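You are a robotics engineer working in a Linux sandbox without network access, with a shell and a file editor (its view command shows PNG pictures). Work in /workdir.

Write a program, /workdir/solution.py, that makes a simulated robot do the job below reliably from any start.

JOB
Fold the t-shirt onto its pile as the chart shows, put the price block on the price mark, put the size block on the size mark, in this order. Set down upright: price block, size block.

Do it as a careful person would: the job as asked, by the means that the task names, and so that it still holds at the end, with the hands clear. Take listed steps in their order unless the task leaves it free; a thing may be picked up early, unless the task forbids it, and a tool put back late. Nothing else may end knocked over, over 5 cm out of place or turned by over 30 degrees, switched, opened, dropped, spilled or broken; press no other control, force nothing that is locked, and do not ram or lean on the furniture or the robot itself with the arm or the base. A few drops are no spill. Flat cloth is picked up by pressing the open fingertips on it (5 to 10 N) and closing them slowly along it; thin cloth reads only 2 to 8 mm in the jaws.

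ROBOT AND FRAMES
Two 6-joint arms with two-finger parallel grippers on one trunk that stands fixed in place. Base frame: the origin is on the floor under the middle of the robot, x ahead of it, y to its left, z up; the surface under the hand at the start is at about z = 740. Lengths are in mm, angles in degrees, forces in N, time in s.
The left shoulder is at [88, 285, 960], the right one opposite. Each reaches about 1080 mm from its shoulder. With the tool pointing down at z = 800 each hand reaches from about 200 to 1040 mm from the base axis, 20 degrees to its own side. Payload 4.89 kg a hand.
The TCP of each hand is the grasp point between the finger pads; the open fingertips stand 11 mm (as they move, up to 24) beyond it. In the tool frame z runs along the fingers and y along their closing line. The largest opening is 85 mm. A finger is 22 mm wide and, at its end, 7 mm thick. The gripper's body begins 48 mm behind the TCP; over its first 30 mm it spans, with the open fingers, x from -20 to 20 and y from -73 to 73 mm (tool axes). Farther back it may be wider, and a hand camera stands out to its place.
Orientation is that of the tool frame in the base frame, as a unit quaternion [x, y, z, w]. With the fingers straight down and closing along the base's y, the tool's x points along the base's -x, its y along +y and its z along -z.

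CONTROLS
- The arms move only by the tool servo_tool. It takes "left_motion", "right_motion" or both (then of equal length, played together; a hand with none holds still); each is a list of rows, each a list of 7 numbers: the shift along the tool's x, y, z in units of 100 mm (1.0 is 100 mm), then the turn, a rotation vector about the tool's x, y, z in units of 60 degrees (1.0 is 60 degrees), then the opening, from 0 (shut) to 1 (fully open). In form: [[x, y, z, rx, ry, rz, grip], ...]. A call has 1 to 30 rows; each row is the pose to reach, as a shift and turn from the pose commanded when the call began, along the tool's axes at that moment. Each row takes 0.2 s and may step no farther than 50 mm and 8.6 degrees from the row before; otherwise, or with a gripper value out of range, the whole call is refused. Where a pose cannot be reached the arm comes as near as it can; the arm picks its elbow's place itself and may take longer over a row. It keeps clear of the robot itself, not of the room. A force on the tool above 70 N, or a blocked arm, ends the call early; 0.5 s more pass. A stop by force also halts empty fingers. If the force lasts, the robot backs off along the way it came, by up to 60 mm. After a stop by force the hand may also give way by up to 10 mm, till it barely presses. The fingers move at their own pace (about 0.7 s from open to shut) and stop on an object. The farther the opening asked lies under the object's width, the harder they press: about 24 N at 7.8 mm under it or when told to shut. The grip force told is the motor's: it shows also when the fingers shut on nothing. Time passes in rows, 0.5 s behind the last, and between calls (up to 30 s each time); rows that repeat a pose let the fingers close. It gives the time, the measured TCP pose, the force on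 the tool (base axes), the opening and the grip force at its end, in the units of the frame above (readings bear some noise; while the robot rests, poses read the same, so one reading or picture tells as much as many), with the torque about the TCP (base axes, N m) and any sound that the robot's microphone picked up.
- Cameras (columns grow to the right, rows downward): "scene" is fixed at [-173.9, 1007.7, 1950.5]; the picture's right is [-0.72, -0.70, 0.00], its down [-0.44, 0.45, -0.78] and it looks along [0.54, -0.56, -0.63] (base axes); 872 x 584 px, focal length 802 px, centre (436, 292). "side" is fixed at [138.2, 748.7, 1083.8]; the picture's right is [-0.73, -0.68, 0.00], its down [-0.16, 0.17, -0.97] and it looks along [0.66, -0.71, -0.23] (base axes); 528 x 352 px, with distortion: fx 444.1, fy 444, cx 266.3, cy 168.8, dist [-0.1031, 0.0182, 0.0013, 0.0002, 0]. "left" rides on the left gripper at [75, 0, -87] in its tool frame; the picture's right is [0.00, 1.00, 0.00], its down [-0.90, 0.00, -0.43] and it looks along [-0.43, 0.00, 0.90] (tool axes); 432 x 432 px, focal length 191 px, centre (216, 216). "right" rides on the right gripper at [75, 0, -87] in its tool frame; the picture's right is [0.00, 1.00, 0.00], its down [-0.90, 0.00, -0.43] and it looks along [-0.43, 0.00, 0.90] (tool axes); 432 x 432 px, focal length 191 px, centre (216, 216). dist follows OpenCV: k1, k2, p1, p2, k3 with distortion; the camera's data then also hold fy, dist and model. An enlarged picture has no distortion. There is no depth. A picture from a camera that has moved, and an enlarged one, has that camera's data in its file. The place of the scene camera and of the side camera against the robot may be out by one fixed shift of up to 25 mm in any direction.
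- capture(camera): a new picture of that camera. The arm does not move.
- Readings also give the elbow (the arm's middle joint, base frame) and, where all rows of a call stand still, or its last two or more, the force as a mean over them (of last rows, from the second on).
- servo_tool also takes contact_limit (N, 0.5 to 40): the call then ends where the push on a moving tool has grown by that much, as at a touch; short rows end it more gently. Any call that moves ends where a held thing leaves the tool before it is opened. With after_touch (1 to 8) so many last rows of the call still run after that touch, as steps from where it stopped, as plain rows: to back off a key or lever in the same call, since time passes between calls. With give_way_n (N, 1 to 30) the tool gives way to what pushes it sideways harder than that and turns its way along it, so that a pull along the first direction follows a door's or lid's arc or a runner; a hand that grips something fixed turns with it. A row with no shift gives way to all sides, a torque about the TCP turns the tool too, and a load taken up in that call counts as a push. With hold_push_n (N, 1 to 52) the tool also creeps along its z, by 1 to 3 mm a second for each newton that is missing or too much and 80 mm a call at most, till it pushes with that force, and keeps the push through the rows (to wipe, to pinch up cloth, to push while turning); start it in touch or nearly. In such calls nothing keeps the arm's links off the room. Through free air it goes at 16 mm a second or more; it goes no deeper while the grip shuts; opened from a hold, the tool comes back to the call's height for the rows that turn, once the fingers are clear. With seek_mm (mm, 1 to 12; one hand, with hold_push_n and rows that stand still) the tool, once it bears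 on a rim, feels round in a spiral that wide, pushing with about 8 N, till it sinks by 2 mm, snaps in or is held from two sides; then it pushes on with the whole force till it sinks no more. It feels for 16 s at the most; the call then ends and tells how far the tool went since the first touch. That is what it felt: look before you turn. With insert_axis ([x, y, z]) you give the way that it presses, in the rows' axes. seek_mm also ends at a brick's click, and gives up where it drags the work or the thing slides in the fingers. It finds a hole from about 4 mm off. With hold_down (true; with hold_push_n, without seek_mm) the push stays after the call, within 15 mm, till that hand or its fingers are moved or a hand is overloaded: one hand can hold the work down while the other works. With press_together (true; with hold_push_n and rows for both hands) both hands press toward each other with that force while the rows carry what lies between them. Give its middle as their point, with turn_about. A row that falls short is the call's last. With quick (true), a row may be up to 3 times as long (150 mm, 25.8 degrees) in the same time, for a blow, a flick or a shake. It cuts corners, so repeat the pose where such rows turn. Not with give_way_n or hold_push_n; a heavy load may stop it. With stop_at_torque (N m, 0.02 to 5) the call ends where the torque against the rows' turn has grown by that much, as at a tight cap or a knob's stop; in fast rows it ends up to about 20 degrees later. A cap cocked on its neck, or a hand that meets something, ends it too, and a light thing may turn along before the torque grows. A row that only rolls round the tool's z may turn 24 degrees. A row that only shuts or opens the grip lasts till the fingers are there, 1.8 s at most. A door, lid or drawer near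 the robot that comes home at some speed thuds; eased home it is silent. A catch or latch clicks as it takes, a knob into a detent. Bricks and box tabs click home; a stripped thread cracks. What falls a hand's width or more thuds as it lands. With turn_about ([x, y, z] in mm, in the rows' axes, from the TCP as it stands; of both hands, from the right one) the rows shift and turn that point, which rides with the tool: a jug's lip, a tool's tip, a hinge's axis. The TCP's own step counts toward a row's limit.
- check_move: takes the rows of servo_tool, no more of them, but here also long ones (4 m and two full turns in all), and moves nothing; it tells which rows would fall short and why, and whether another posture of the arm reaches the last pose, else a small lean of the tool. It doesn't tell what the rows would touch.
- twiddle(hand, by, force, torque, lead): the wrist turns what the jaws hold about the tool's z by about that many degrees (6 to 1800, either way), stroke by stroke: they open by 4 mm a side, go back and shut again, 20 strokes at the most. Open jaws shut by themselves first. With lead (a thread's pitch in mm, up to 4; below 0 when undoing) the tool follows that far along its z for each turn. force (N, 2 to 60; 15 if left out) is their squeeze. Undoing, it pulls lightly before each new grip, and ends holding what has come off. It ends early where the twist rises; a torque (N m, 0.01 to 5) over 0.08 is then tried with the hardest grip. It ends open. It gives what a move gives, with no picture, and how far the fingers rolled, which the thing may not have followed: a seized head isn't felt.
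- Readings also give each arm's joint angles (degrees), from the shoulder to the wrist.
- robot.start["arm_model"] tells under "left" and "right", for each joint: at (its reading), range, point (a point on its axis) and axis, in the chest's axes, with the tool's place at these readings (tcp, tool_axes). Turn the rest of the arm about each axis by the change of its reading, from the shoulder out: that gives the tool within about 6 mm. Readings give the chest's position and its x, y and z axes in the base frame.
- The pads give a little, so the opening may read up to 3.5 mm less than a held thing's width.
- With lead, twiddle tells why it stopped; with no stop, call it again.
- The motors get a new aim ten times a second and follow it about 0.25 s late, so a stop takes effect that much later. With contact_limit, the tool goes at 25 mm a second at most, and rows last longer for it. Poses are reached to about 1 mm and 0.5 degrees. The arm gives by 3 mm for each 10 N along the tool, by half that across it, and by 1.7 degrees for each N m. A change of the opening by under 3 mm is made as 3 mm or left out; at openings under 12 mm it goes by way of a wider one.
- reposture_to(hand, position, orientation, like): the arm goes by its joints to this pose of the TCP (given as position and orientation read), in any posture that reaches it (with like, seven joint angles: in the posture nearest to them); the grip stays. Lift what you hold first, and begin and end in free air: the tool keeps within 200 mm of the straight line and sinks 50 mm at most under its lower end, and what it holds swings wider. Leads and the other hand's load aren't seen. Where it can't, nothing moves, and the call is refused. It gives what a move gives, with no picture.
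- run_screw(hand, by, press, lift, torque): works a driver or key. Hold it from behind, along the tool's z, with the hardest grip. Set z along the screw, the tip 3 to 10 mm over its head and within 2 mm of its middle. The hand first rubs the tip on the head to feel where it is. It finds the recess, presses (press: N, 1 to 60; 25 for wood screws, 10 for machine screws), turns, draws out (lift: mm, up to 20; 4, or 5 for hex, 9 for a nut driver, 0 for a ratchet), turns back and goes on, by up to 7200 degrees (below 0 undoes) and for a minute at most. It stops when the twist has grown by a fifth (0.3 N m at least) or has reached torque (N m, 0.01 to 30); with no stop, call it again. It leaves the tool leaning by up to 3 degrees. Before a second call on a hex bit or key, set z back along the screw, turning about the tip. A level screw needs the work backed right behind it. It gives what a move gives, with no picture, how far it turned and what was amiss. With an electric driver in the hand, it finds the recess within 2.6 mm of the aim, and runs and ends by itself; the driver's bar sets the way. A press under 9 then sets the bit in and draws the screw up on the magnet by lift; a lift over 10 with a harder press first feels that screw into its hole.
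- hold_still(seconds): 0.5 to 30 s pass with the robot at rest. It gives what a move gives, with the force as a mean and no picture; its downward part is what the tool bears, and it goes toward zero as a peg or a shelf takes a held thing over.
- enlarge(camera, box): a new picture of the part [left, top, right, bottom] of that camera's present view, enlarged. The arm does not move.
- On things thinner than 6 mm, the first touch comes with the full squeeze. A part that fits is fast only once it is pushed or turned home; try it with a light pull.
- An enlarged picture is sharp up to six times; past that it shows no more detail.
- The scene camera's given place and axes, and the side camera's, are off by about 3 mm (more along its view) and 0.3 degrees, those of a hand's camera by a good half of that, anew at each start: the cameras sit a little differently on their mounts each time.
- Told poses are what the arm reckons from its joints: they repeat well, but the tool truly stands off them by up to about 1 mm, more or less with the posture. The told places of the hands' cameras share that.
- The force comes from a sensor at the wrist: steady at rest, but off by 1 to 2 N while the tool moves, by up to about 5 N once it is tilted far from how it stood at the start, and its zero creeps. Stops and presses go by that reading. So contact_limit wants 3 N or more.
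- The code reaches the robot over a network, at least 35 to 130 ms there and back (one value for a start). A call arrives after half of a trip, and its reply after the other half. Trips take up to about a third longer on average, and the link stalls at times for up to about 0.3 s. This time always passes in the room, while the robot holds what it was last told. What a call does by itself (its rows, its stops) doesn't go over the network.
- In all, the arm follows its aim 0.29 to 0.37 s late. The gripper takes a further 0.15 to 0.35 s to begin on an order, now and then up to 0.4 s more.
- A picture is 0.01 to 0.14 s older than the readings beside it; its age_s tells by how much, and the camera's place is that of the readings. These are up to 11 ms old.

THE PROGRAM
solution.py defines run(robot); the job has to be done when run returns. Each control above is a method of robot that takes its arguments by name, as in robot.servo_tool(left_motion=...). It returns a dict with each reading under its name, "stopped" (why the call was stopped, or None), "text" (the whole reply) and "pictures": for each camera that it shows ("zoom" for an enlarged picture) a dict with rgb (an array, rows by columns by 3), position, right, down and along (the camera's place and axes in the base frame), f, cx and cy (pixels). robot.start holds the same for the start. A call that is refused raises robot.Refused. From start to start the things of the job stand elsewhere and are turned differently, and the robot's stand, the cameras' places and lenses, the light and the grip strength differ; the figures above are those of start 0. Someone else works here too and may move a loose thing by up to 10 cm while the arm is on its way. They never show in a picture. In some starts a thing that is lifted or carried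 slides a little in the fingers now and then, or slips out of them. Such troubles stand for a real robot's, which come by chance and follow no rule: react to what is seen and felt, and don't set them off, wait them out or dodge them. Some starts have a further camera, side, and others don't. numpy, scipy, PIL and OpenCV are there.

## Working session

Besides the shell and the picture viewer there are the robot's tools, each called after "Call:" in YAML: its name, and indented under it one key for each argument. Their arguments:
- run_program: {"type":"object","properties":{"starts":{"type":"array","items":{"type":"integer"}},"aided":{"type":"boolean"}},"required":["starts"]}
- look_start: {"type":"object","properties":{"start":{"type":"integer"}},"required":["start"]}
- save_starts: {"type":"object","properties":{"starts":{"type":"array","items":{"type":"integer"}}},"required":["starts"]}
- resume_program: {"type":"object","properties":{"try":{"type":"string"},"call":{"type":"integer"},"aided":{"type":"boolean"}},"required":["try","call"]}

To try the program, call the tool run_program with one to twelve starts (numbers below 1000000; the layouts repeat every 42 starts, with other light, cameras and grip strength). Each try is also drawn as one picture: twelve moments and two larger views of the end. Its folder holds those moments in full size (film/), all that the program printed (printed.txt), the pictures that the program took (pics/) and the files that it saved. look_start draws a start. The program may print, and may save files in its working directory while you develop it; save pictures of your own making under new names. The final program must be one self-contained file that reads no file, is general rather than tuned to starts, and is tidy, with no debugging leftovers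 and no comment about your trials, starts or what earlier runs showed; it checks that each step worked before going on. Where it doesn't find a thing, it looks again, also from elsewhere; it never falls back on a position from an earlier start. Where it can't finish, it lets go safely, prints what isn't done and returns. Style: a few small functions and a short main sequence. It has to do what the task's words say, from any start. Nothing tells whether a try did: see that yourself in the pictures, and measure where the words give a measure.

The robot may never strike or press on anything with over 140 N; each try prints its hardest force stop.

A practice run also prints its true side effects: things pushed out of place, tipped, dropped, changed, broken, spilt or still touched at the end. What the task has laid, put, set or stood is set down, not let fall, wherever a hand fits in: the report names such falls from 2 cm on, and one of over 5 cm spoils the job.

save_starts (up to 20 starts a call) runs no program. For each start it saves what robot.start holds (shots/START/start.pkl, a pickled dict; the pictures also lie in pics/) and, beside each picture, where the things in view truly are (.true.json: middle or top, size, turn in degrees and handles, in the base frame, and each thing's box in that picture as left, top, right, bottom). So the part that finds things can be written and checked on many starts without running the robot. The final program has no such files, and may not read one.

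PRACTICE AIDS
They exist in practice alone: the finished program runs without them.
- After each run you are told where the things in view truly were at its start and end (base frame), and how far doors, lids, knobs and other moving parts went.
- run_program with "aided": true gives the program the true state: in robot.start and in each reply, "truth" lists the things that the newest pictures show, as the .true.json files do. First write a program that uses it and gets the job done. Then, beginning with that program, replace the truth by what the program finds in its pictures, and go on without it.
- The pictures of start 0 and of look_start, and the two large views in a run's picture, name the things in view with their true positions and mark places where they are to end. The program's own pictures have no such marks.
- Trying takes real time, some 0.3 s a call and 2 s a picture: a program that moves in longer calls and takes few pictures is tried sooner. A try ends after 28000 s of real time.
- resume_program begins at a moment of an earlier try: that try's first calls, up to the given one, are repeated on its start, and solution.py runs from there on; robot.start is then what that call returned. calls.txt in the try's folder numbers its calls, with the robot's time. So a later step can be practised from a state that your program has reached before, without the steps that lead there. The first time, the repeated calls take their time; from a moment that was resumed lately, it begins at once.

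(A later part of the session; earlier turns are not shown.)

View /workdir/dev/t.png

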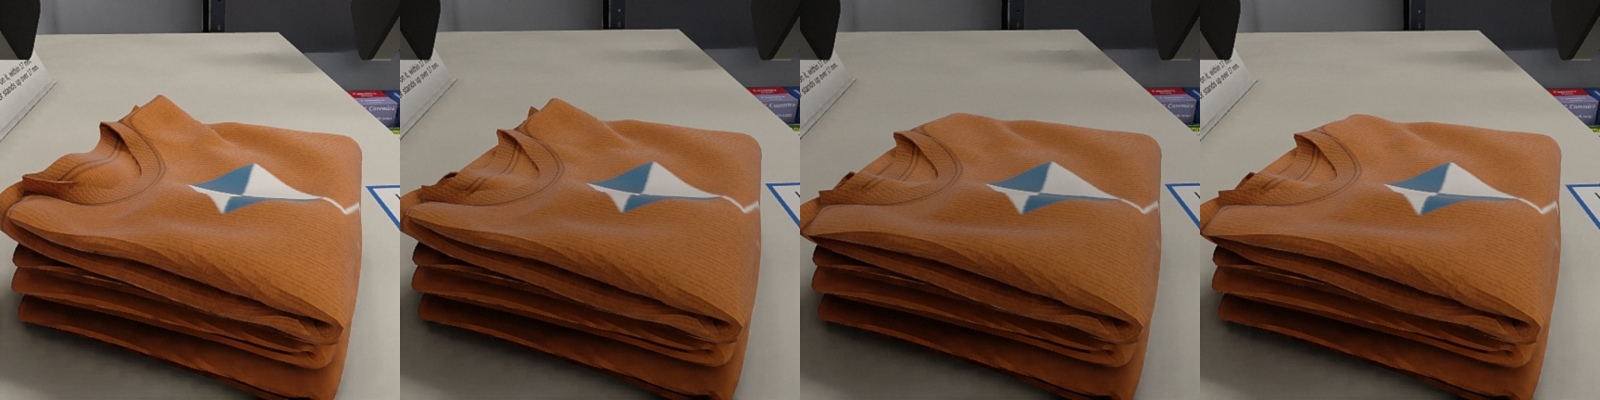

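```bash
cd /workdir; wc -l src/*.py; cat src/a_head.py src/c_arms.py
```

```text
  116 src/a_head.py
  178 src/b_vision.py
  135 src/c_arms.py
  256 src/d_cloth.py
  138 src/e_blocks.py
   27 src/f_main.py
  850 total
"""Fold a t-shirt onto its pile as the chart shows, then set the price and size blocks on their marks.

Lengths are in mm, angles in degrees and forces in N. A height called z counts from the table top.
"""
from collections import namedtuple
from contextlib import contextmanager

import cv2
import numpy as np
from scipy import ndimage, optimize
from scipy.spatial.transform import Rotation

TABLE = 740.0
X, Y, UP = np.eye(3)
ARM_BASE = {"left": (60, 420), "right": (60, -420)}
PARKING = {"left": (560, 170, 1000), "right": (600, -520, 1000)}
OPEN = 85.0
TRIES = 6

# The flat shirt's left half as (distance from the hem, distance from the middle).
HALF_SHIRT = [(0, 0), (0, 164), (261, 167), (248, 204), (336, 259), (344, 252), (398, 160),
              (434, 68), (446, 53), (433, 20), (431, 0)]
# The same for a folded shirt, from its centre.
HALF_FOLDED = [(-112, 0), (-110, 60), (-105, 80), (-92, 85), (0, 88), (87, 90), (97, 62), (109, 49),
               (99, 22), (96, 0)]
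PILE = (224, 182, 62)
HALF_WIDTH = 90
BLOCK = (55, 28, 34)
CARRY_HEIGHT = 6
MARK = (62, 84)
COLOUR = {"price": "yellow", "size": "blue"}

# Plan views have one pixel a millimetre, with rows along x and columns along y.
PLAN_CORNER, PLAN_SIZE = np.array([480, -900]), (720, 1500)

Pose = namedtuple("Pose", "position rotation opening")

# Where a side is pinched: the point of the edge, the edge's direction, how far in the inner pad
# stands, the tool's tilt, and the distance from the shirt's middle of the line that it swings round.
Hold = namedtuple("Hold", "edge yaw depth tilt crease")
LEFT, RIGHT = 1, -1
HOLDS = {LEFT: {"left": Hold((14, 167), 0, 28, 47, 89), "right": Hold((341, 261), -13, 30, 22, 104)},
         RIGHT: {"left": Hold((22, 167), 0, 28, 25, 88), "right": Hold((349, 248), -35, 28, 0, 102)}}
# Where the hands press to slide the shirt before each fold, as (along, to the left, tilt).
SPOTS = {LEFT: {"left": (50, 30, 35), "right": (310, -150, 20)},
         RIGHT: {"left": (34, 50, 35), "right": (330, -150, 20)},
         "hem": {"left": (40, -55, 30), "right": (400, -50, 5)}}
# Where the hands take the hem, and the folded shirt's open end, as (to the left, tilt).
HEM_GRIPS = {"left": (-70, 35), "right": (66, 5)}
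END_GRIPS = {"left": (70, 28), "right": (-70, -10)}
OVERHANG = 50


class Unfinished(Exception):
    """A step could not be done."""


class Mishap(Unfinished):
    """A move went wrong; the step may be tried again."""


# ---------------------------------------------------------------- geometry

def turn(axis, angle):
    return Rotation.from_rotvec(np.asarray(axis) * angle, degrees=True).as_matrix()


def wrapped(angle):
    return (angle + 180) % 360 - 180


class Frame:
    """A place and heading on the table. Called with (along, to the left, z), it gives that point."""

    def __init__(self, origin, yaw=0.0):
        self.origin, self.yaw = np.array([origin[0], origin[1], TABLE]), float(yaw)
        self.axes = turn(UP, yaw)

    def __call__(self, along, left=0.0, z=0.0):
        return self.origin + self.axes @ (along, left, z)

    def moved(self, along, left=0.0, yaw=0.0):
        return Frame(self(along, left), self.yaw + yaw)

    def toward(self, other, share):
        return Frame(self.origin + share * (other.origin - self.origin), self.yaw + share * (other.yaw - self.yaw))

    def to_base(self, points):
        return np.asarray(points) @ self.axes[:2, :2].T + self.origin[:2]

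    def to_local(self, points):
        return (np.asarray(points)[..., :2] - self.origin[:2]) @ self.axes[:2, :2]


def apart(frame, other):
    return np.linalg.norm(frame.origin - other.origin)


def trace(corners, step=4):
    """Evenly spaced points along a line through the corners."""
    corners = np.array(corners, float)
    run = np.r_[0, np.cumsum(np.linalg.norm(np.diff(corners, axis=0), axis=1))]
    return np.column_stack([np.interp(np.arange(0, run[-1], step), run, c) for c in corners.T])


def rectangle(length, width, step=4):
    return trace(np.array([(1, 1), (1, -1), (-1, -1), (-1, 1), (1, 1)]) * (length / 2, width / 2), step)


def mirrored(half):
    return trace(half + [(along, -left) for along, left in half[::-1]])


SHIRT, FOLDED = mirrored(HALF_SHIRT), mirrored(HALF_FOLDED)


# ---------------------------------------------------------------- moving the arms

def tool(yaw=0.0, tilt=0.0, roll=0.0):
    """Fingers down, closing across the heading yaw; tilt points them ahead, roll to the left."""
    return turn(UP, yaw) @ turn(X, roll) @ turn(Y, -tilt) @ np.diag([-1.0, 1.0, -1.0])


def finger_length(opening):
    """How far the fingertips stand beyond the TCP."""
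    return 11 + 57 * (np.sqrt(1 - (opening / 114 - 0.103) ** 2) - 0.766)


def tips_at(point, rotation, opening=0.0):
    """The pose that brings the lowest edge of the fingertips to a point."""
    lean = np.clip(rotation[2, 0] / 0.14, -1, 1)
    rise = (opening / 2 + 7) * abs(rotation[2, 1]) + 11 * (abs(rotation[2, 0]) - lean * rotation[2, 0])
    return Pose(point + rotation @ (11 * lean, 0, -finger_length(opening)) + rise * UP, rotation, opening)


def shifted(pose, shift, opening=None):
    return Pose(pose.position + shift, pose.rotation, pose.opening if opening is None else opening)


def between(start, end, share):
    swing = Rotation.from_matrix(end.rotation @ start.rotation.T).as_rotvec(degrees=True)
    return Pose(start.position + share * (end.position - start.position), turn(swing, share) @ start.rotation,
                start.opening + share * (end.opening - start.opening))


def as_row(start, end):
    swing = Rotation.from_matrix(start.rotation.T @ end.rotation).as_rotvec(degrees=True)
    shift = start.rotation.T @ (end.position - start.position)
    return [float(v) for v in (*shift / 100, *swing / 60, np.clip(end.opening / OPEN, 0, 1))]


def row_count(start, end, step):
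    row = np.array(as_row(start, end))
    return int(np.ceil(max(1, np.linalg.norm(row[:3]) * 100 / step, np.linalg.norm(row[3:6]) * 60 / 8.3)))


class Arms:
    """Both arms, moved through poses given in the base frame."""

    def __init__(self, robot):
        self.robot, self.reading = robot, robot.start
        self.pose = {hand: self.measured(hand, OPEN) for hand in ARM_BASE}

    def measured(self, hand, opening):
        rotation = Rotation.from_quat(self.reading[hand + "_orientation"]).as_matrix()
        return Pose(np.array(self.reading[hand + "_position"], float), rotation, opening)

    def grip_width(self, hand):
        return self.reading[hand + "_grip_width"]

    def move(self, ways, step=48, **options):
        """Take each hand through its list of poses, in step with the other."""
        paths = {hand: [self.pose[hand]] for hand in ways}
        for poses in zip(*ways.values()):
            legs = {hand: (paths[hand][-1], pose) for hand, pose in zip(ways, poses)}
            count = max(row_count(*leg, step) for leg in legs.values())
            for hand, leg in legs.items():
                paths[hand] += [between(*leg, (row + 1) / count) for row in range(count)]
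        for first in range(1, len(paths[hand]), 30):
            self.play({hand: path[first:first + 30] for hand, path in paths.items()}, options)

    def play(self, paths, options):
        rows = {hand + "_motion": [as_row(self.pose[hand], pose) for pose in path] for hand, path in paths.items()}
        self.reading = self.robot.servo_tool(**rows, **options)
        stopped = self.reading["stopped"]
        for hand, path in paths.items():
            reached = self.measured(hand, path[-1].opening)
            fell_short = (np.linalg.norm(reached.position - path[-1].position) > 1.5
                          and np.linalg.norm(self.reading[hand + "_contact_force"]) < 4)
            self.pose[hand] = reached if stopped or fell_short or "hold_push_n" in options else path[-1]
        if stopped and "contact_limit" not in options:
            raise Mishap(stopped)

    def shift(self, hands, shift, opening=None, **options):
        self.move({hand: [shifted(self.pose[hand], shift, opening)] for hand in hands}, **options)

    def press(self, hands):
        self.move({hand: [self.pose[hand]] * 5 for hand in hands}, hold_push_n=8)

    def approach(self, ways):
        """Move, and make sure that the hands got there."""
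        self.move(ways)
        if not all(self.is_at(hand, way[-1]) for hand, way in ways.items()):
            raise Mishap("a hand could not reach its place")

    def is_at(self, hand, pose):
        return np.linalg.norm(self.pose[hand].position - pose.position) < 6

    def let_go(self):
        """Open the fingers a little where they are, and take the hands up."""
        loose = {hand: shifted(pose, 0, min(OPEN, self.grip_width(hand) + 22)) for hand, pose in self.pose.items()}
        self.move({hand: [pose] * 3 + [shifted(pose, 60 * UP)] for hand, pose in loose.items()}, contact_limit=30)

    def make_way(self, hand, pose):
        """Take one hand to a pose and park the other, in whichever order the arms get past each other."""
        other = "right" if hand == "left" else "left"
        parked = Pose(np.array(PARKING[other], float), tool(), OPEN)
        for _ in range(2):
            if not self.is_at(other, parked):
                self.move({other: [shifted(self.pose[other], 50 * np.sign(ARM_BASE[other][1]) * Y), parked]})
            if not self.is_at(hand, pose):
                self.move({hand: [pose]})

    def look(self, hand, point, height=330):
        """A picture from above a point."""
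        offset = np.array(point[:2]) - (10, 0) - ARM_BASE[hand]
        place = ARM_BASE[hand] + offset * min(1, 790 / np.linalg.norm(offset))
        self.make_way(hand, Pose(np.array([*place, TABLE + height]), tool(), OPEN))
        return self.picture(hand)

    def picture(self, camera):
        return self.robot.capture(camera=camera)["pictures"][camera]

    def find(self, what, finder, hand, point, height=330):
        """What the finder makes of a look at the point, or else of looks from elsewhere."""
        for dx, dy, dz in ((0, 0, 0), (-50, 70, 30), (50, -70, 30), (-60, -130, 60), (0, 150, 60)):
            found = finder(self.look(hand, (point[0] + dx, point[1] + dy), height + dz))
            if found is not None:
                return found
        raise Unfinished(f"{what} is not to be seen")


@contextmanager
def recovering(arms):
    """After a mishap, let go and carry on; the caller looks at what came of it."""
    try:
        yield
    except Mishap:
        arms.let_go()
```

```bash
cd /workdir; cat src/d_cloth.py src/f_main.py; cat dev/x18.py; cat dev/mk.sh
```

```text
# ---------------------------------------------------------------- handling cloth

def slide(arms, frames, spots, thickness=3):
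    """Press on the cloth and slide it through the frames: with two hands shut, or with one hand open."""
    def pose(hand, frame, z=0.0):
        along, left, tilt = spots[hand]
        point = frame(along, left, z)
        if len(spots) == 1:
            return tips_at(point, tool(frame.yaw + 180, tilt), OPEN)
        dx, dy = point[:2] - ARM_BASE[hand]
        return tips_at(point, tool(np.degrees(np.arctan2(dy, dx)), tilt))

    arms.approach({hand: [pose(hand, frames[0], thickness + z) for z in (47, 0)] for hand in spots})
    arms.press(spots)
    offset = {hand: arms.pose[hand].position - pose(hand, frames[0]).position for hand in spots}
    arms.move({hand: [shifted(pose(hand, frame), offset[hand]) for frame in frames[1:]] for hand in spots}, step=20)
    arms.shift(spots, 60 * UP)


def sweep(start, goal):
    """Frames that take the shirt from start to goal, its right hem corner swinging wide of the pile."""
    corner, frames = np.array([0, -167, 0]), []
    bulge = 40 * abs(goal.yaw - start.yaw) / 75
    for share in np.linspace(0, 1, 9):
        place = start(*corner) * (1 - share) + goal(*corner) * share - bulge * np.sin(np.pi * share) * X
        frames.append(Frame(place, start.yaw + share * (goal.yaw - start.yaw)).moved(0, -corner[1]))
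    return frames


def check_holding(arms, hands):
    if min(arms.grip_width(hand) for hand in hands) < 0.6:
        raise Mishap("the cloth is not in the fingers")


def pinch(arms, grips, opening=38):
    """Pinch up an edge: the inner pad stays on the cloth while the outer one scrapes in over the edge.

    grips: hand -> (place of the inner pad, yaw, tilt, LEFT or RIGHT for the side on which the edge lies).
    """
    outward = {hand: side * turn(UP, yaw) @ Y for hand, (_, yaw, _, side) in grips.items()}
    arms.approach({hand: [tips_at(point + outward[hand] * opening / 2 + z * UP, tool(yaw, tilt, -3 * side), opening)
                          for z in (40, 2)] for hand, (point, yaw, tilt, side) in grips.items()})
    arms.press(grips)
    closing = ((0.15, 0.75), (0.4, 0.5), (0.7, 0), (1, 0), (1, 0), (1, 0))
    arms.move({hand: [shifted(arms.pose[hand], -outward[hand] * gone * opening / 2, left * opening)
                      for gone, left in closing] for hand in grips}, hold_push_n=8)
    arms.shift(grips, 9 * UP)
    check_holding(arms, grips)


def release(arms, ends):
    """Open the fingers and comb the pinched edge out flat. ends: hand -> (place, rotation, way to comb)."""
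    strokes = ((0, 0), (4, 0), (10, 0), (12, 0), (20, 0), (30, 15), (30, 60))
    arms.move({hand: [tips_at(point + way * ahead + z * UP, rotation, 24) for ahead, z in strokes]
               for hand, (point, rotation, way) in ends.items()})


def side_reach(shirt, outline, side):
    """How far the cloth reaches to one side of the shirt's middle, where each hand works."""
    along, left = shirt.to_local(outline).T
    return {hand: np.max(side * left[abs(along - at) < 30], initial=0) for hand, at in (("left", 50), ("right", 350))}


def unfolded(shirt, outline, side):
    """The hands at whose end this side is not folded in."""
    return [hand for hand, reach in side_reach(shirt, outline, side).items() if reach > HALF_WIDTH + 25]


def turn_side_over(arms, shirt, outline, side, edge):
    """Pinch a side at its hem and its sleeve, and lay it over like a page."""
    grips, arcs, ends = {}, {}, {}
    for hand in unfolded(shirt, outline, side):
        hold = HOLDS[side][hand]
        spot = np.add(hold.edge, (max(0, edge + 14 - shirt(hold.edge[0], side * hold.edge[1])[0]), 0))
        outward = (turn(UP, hold.yaw) @ Y)[:2]
        rim = shirt.to_local(outline) * (1, side) - spot
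        ahead = rim[(abs(rim @ (outward[1], -outward[0])) < 8) & (abs(rim @ outward) < 60)] @ outward
        along, left = spot + (max(ahead, default=0) - hold.depth) * outward
        spare = HALF_WIDTH - side_reach(shirt, outline, -side)[hand]
        crease = hold.crease + (np.clip(spare, -8, 8) / 2 if abs(spare) < 25 else 0)
        grips[hand] = shirt(along, side * left), shirt.yaw + side * hold.yaw, hold.tilt, side
        arcs[hand] = []
        for share in np.linspace(0, 1, 17)[1:]:
            yaw = shirt.yaw + side * hold.yaw * (1 - 2 * share)
            point = shirt(along, side * (crease + (left - crease) * np.cos(share * np.pi)),
                          6 + 6 * share + 0.8 * (left - crease) * np.sin(share * np.pi))
            arcs[hand].append(tips_at(point, tool(yaw, hold.tilt)))
        ends[hand] = point, tool(yaw, hold.tilt), -side * turn(UP, yaw) @ Y
    pinch(arms, grips)
    arms.move(arcs)
    release(arms, ends)


def see_shirt(arms, guess):
    return arms.find("the t-shirt", lambda picture: find_shirt(picture, guess), "right", guess(220))


def see_fold(arms, shirt):
    """The shirt and its outline after a fold; where its shape no longer tells, its frame stays as it was."""
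    def finder(picture):
        outline = cloth_outline(plan_view(picture, 3), shirt(220))
        return None if outline is None else find_shirt(picture, shirt) or (shirt, outline)

    return arms.find("the t-shirt", finder, "right", shirt(220))


def see_band(arms, guess, length, z):
    return arms.find("the t-shirt", lambda picture: find_band(picture, guess, z), "right", guess(length / 2))


def lies_at(frame, goal):
    return apart(frame, goal) < 15 and abs(frame.yaw - goal.yaw) < 5


def fold_side(arms, shirt, outline, side, goal, edge):
    """Slide the shirt to the goal, where both hands reach that side, and fold it in."""
    for _ in range(TRIES):
        if len(unfolded(shirt, outline, side)) == 2 and not lies_at(shirt, goal):
            with recovering(arms):
                slide(arms, sweep(shirt, goal), SPOTS[side])
            shirt, outline = see_shirt(arms, goal)
        else:
            with recovering(arms):
                turn_side_over(arms, shirt, outline, side, edge)
            shirt, outline = see_fold(arms, shirt)
        if not unfolded(shirt, outline, side):
            return shirt, outline
    raise Unfinished("a side would not fold in")


def turn_hem_over(arms, band, length, width):
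    """Bring the hem up to the shoulders, which the lifted hem first draws within the left hand's reach."""
    def carry(steps):
        arms.move({hand: [tips_at(frame(0, left, z), tool(frame.yaw + 90, tilt, roll)) for frame, z, roll in steps]
                   for hand, (left, tilt) in HEM_GRIPS.items()})

    depth, short, z_end, roll_end = 26, 43, 25, -15
    start, collar = band.moved(depth), band.moved(band.origin[1] + 375)
    top, apex = collar.moved(-290), collar.moved(-(length + short) / 2)
    pinch(arms, {hand: (start(0, left), band.yaw + 90, tilt, LEFT) for hand, (left, tilt) in HEM_GRIPS.items()})
    carry([(start.toward(top, t), 6 + 224 * np.sin(t * np.pi / 2), 0) for t in np.linspace(0, 1, 9)[1:]])
    carry([(top.toward(apex, t), 230 - 70 * t * t, 0) for t in np.linspace(0, 1, 6)[1:]])
    end = (find_collar(arms.picture("right"), collar, width) or collar).moved(-short - depth)
    carry([(apex.toward(end, np.sin(t * np.pi / 2)), z_end + (160 - z_end) * np.cos(t * np.pi / 2) * (1 - 0.3 * t),
            roll_end * t) for t in np.linspace(0, 1, 11)[1:]])
    release(arms, {hand: (end(0, left, z_end), tool(end.yaw + 90, tilt, roll_end), end.axes @ X)
                   for hand, (left, tilt) in HEM_GRIPS.items()})


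def fold_hem(arms, band, goal):
    """Slide the band to the goal, where both hands reach its hem, and fold it in half."""
    band, length, width = see_band(arms, band, 440, 6)
    for _ in range(TRIES):
        with recovering(arms):
            if lies_at(band, goal):
                turn_hem_over(arms, band, length, width)
            else:
                slide(arms, [band, goal], SPOTS["hem"])
        band, length, width = see_band(arms, goal, 440, 6)
        if length < PILE[0] + 45:
            return band
    raise Unfinished("the hem would not fold up")


def turn_to_edge(arms, parcel, goal):
    """Turn the folded shirt clear of the table's edge, and draw its open end out over that."""
    goal = goal.moved(100, yaw=-2).moved(-100)  # the cloth lags a little behind the turning hand
    centre, turned = parcel.moved(100), goal.moved(10)
    frames = [centre.toward(turned, share).moved(-100) for share in np.linspace(0, 1, 7)]
    slide(arms, frames + [goal], {"right": (100, 0, 0)}, 12)


def at_corners(steps):
    """Each hand's poses at its corner of the open end. A step is the lower pad's frame and z, roll, opening."""
    def pose(left, tilt, frame, z, roll, opening=0.0):
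        rotation = tool(frame.yaw - 90, tilt, roll)
        return Pose(frame(0, left, z) + rotation @ (0, opening / 2, -finger_length(opening)), rotation, opening)

    return {hand: [pose(*grip, *step) for step in steps] for hand, grip in END_GRIPS.items()}


def scoop_up(arms, start):
    """Bring the lower pads up under the overhanging end, and close the upper ones on it.

    Gives how far short of start the pads had to keep to get past the table's edge.
    """
    under = ((-65, 120, 50), (-55, -38, 58), (-25, -39, 61), (0, -39, 61))
    arms.approach(at_corners([(start.moved(ahead), z, roll, OPEN) for ahead, z, roll in under]))
    for short in range(0, 60, 6):
        arms.move(at_corners([(start.moved(-short), z, 61, OPEN) for z in (-39, 9)]), step=12, contact_limit=10)
        if not arms.reading["stopped"]:
            break
    arms.move(at_corners([(start.moved(-short), 9, 61, opening) for opening in (70, 55, 40, 30, 20, 10, 0, 0, 0, 0)]))
    check_holding(arms, END_GRIPS)
    return short


def lay_on_pile(arms, start, hang, pile):
    """Lift the shirt till it hangs, rest its fold on the pile's near edge, and lay it down face up."""
    def carry(steps, **options):
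        arms.move(at_corners(steps), **options)
        check_holding(arms, END_GRIPS)

    lifted, fold, touch = start.moved(hang - 60), pile.moved(-PILE[0] / 2 - 24), PILE[2] + hang - 13
    end, z_end = hang - 16, PILE[2] + 28
    shares = np.linspace(0, 1, 11)[1:]
    carry([(start.toward(lifted, t * t), 9 + (hang + 11) * t, 61 - 11 * t) for t in shares])
    carry([(lifted.toward(fold, t), min(touch + 38, hang + 20 + 400 * t), 50) for t in (*shares, 1, 1)], step=25)
    sink = [(fold, touch + z, 50) for z in (25, 25, 25, 15, 7, 0, -5)]
    carry(sink + [(fold.moved(end * np.sin(t * np.pi / 2)),
                   z_end + (touch - 10 - z_end) * np.cos(t * np.pi / 2) * (1 - t / 4), 50 - 5 * t)
                  for t in np.linspace(0, 1, 16)])
    opened = [(fold.moved(end), z_end, 45, opening) for opening in (20, 40, 60, OPEN, OPEN, OPEN)]
    away = [(fold.moved(end + ahead), z_end + z, 45, OPEN) for ahead, z in ((12, 6), (20, 30), (0, 90))]
    arms.move(at_corners(opened + away))


def turn_onto_pile(arms, parcel, pile, edge, goal_y):
    """Turn the folded shirt over onto the pile; gives the pile's frame."""
    parcel, length, _ = see_band(arms, parcel, PILE[0], 14)
    goal = Frame((edge + length - OVERHANG, goal_y), -180)
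    for _ in range(TRIES):
        with recovering(arms):
            if lies_at(parcel, goal):
                pile = arms.find("the pile", find_pile, "left", pile(40))
                hang = parcel.origin[0] - edge + 9 + 70 * abs(parcel.axes[1, 0])
                hang += scoop_up(arms, parcel.moved(hang, yaw=180))
                lay_on_pile(arms, parcel.moved(hang, yaw=180), hang, pile)
                return pile
            turn_to_edge(arms, parcel, goal)
        parcel = see_band(arms, goal, PILE[0], 14)[0]
    raise Unfinished("the folded shirt could not be picked up")


def check_square(arms, pile):
    """Make sure that no cloth lies far off the edges of the pile."""
    def finder(picture):
        return cloth_outline(plan_view(picture, PILE[2] + 20), pile.origin)

    laid = pile.to_local(arms.find("the folded shirt", finder, "left", pile(60), 360))
    miss = max(abs(end(laid, axis=0) - end(FOLDED, axis=0)).max() for end in (np.min, np.max))
    if miss > 25:
        raise Unfinished(f"cloth lies {miss:.0f} mm off the edge of the pile")


def fold_shirt(arms, edge, pile):
    clear_y = pile.to_base(FOLDED)[:, 1].min() - 5
    shirt, outline = see_shirt(arms, Frame((edge + 30, -300)))
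    shirt, outline = fold_side(arms, shirt, outline, LEFT, Frame((min(edge + 3, 607), min(-400, clear_y - 315))), edge)
    shirt, outline = fold_side(arms, shirt, outline, RIGHT, Frame((edge + 185, min(-130, clear_y - 85)), -75), edge)
    parcel = fold_hem(arms, shirt, Frame((edge + 105, min(-70, clear_y - 60)), -90))
    pile = turn_onto_pile(arms, parcel, pile, edge, min(-150, clear_y - 145))
    check_square(arms, pile)
    return pile


# ---------------------------------------------------------------- the job

def survey(arms):
    """The table's near edge, the marks and the pile."""
    def finder(picture):
        marks = {name: find_mark(picture, name) for name in COLOUR}
        return (table_edge(picture), marks) if all(marks.values()) else None

    edge, marks = arms.find("the pair of marks", finder, "left", (770, 150), 350)
    return edge, marks, arms.find("the pile", find_pile, "left", marks["size"](200, 30))


def run(robot):
    arms, places = Arms(robot), {}
    to_do = ["t-shirt", "price block", "size block"]
    try:
        edge, marks, pile = survey(arms)
        pile = fold_shirt(arms, edge, pile)
        to_do.remove("t-shirt")
        for name in ("price", "size"):
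            set_block(arms, name, marks, pile, places)
            to_do.remove(f"{name} block")
        to_do.append("price block")
        set_block(arms, "price", marks, pile, places)
    except (Unfinished, robot.Refused) as trouble:
        print(f"Not done: {', '.join(to_do)} ({trouble})")
        arms.let_go()
def _state(arms,pile,tag):
    arms.look('left',pile(60),360); t=_shirt(arms.robot.truth)
    c=np.array(t['own_corners'][:2]+[t['neck']]); log('STATE',tag,'top',t['top_z']-802,np.column_stack([pile.to_local(c),c[:,2]-802]).round().astype(int).tolist(),pile.to_local(t['centre']).round())
    _peek(arms,'left',pile(0,0,70),pile.yaw-70)
def run(robot):
    robot=_Robot(robot); arms=Arms(robot)
    p=arms.look('left',(850,80),360); P=max([t for t in robot.truth if t['name']=='folded orange t-shirt'],key=lambda t:t['centre'][2])
    pile=Frame(P['centre'],P['yaw']+90); _state(arms,pile,'before')
    for tag,spots in(('mid',[(70,0)]),('corners',[(72,35),(72,-35)]),('again',[(50,35),(50,-35)])):
        for a,l in spots:
            arms.approach({'left':[tips_at(pile(a,l,z),tool(pile.yaw,20),OPEN) for z in(150,110)]})
            arms.move({'left':[tips_at(pile(a,l,z),tool(pile.yaw,20),OPEN) for z in(60,)]},step=5,contact_limit=6)
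            arms.shift(['left'],70*UP)
        _state(arms,pile,tag)
#!/bin/bash
# mk.sh [extra files in dev]  -> solution.py
cd /workdir; cat src/[a-f]_*.py > solution.py
for f in "$@"; do cat dev/$f >> solution.py; done
```

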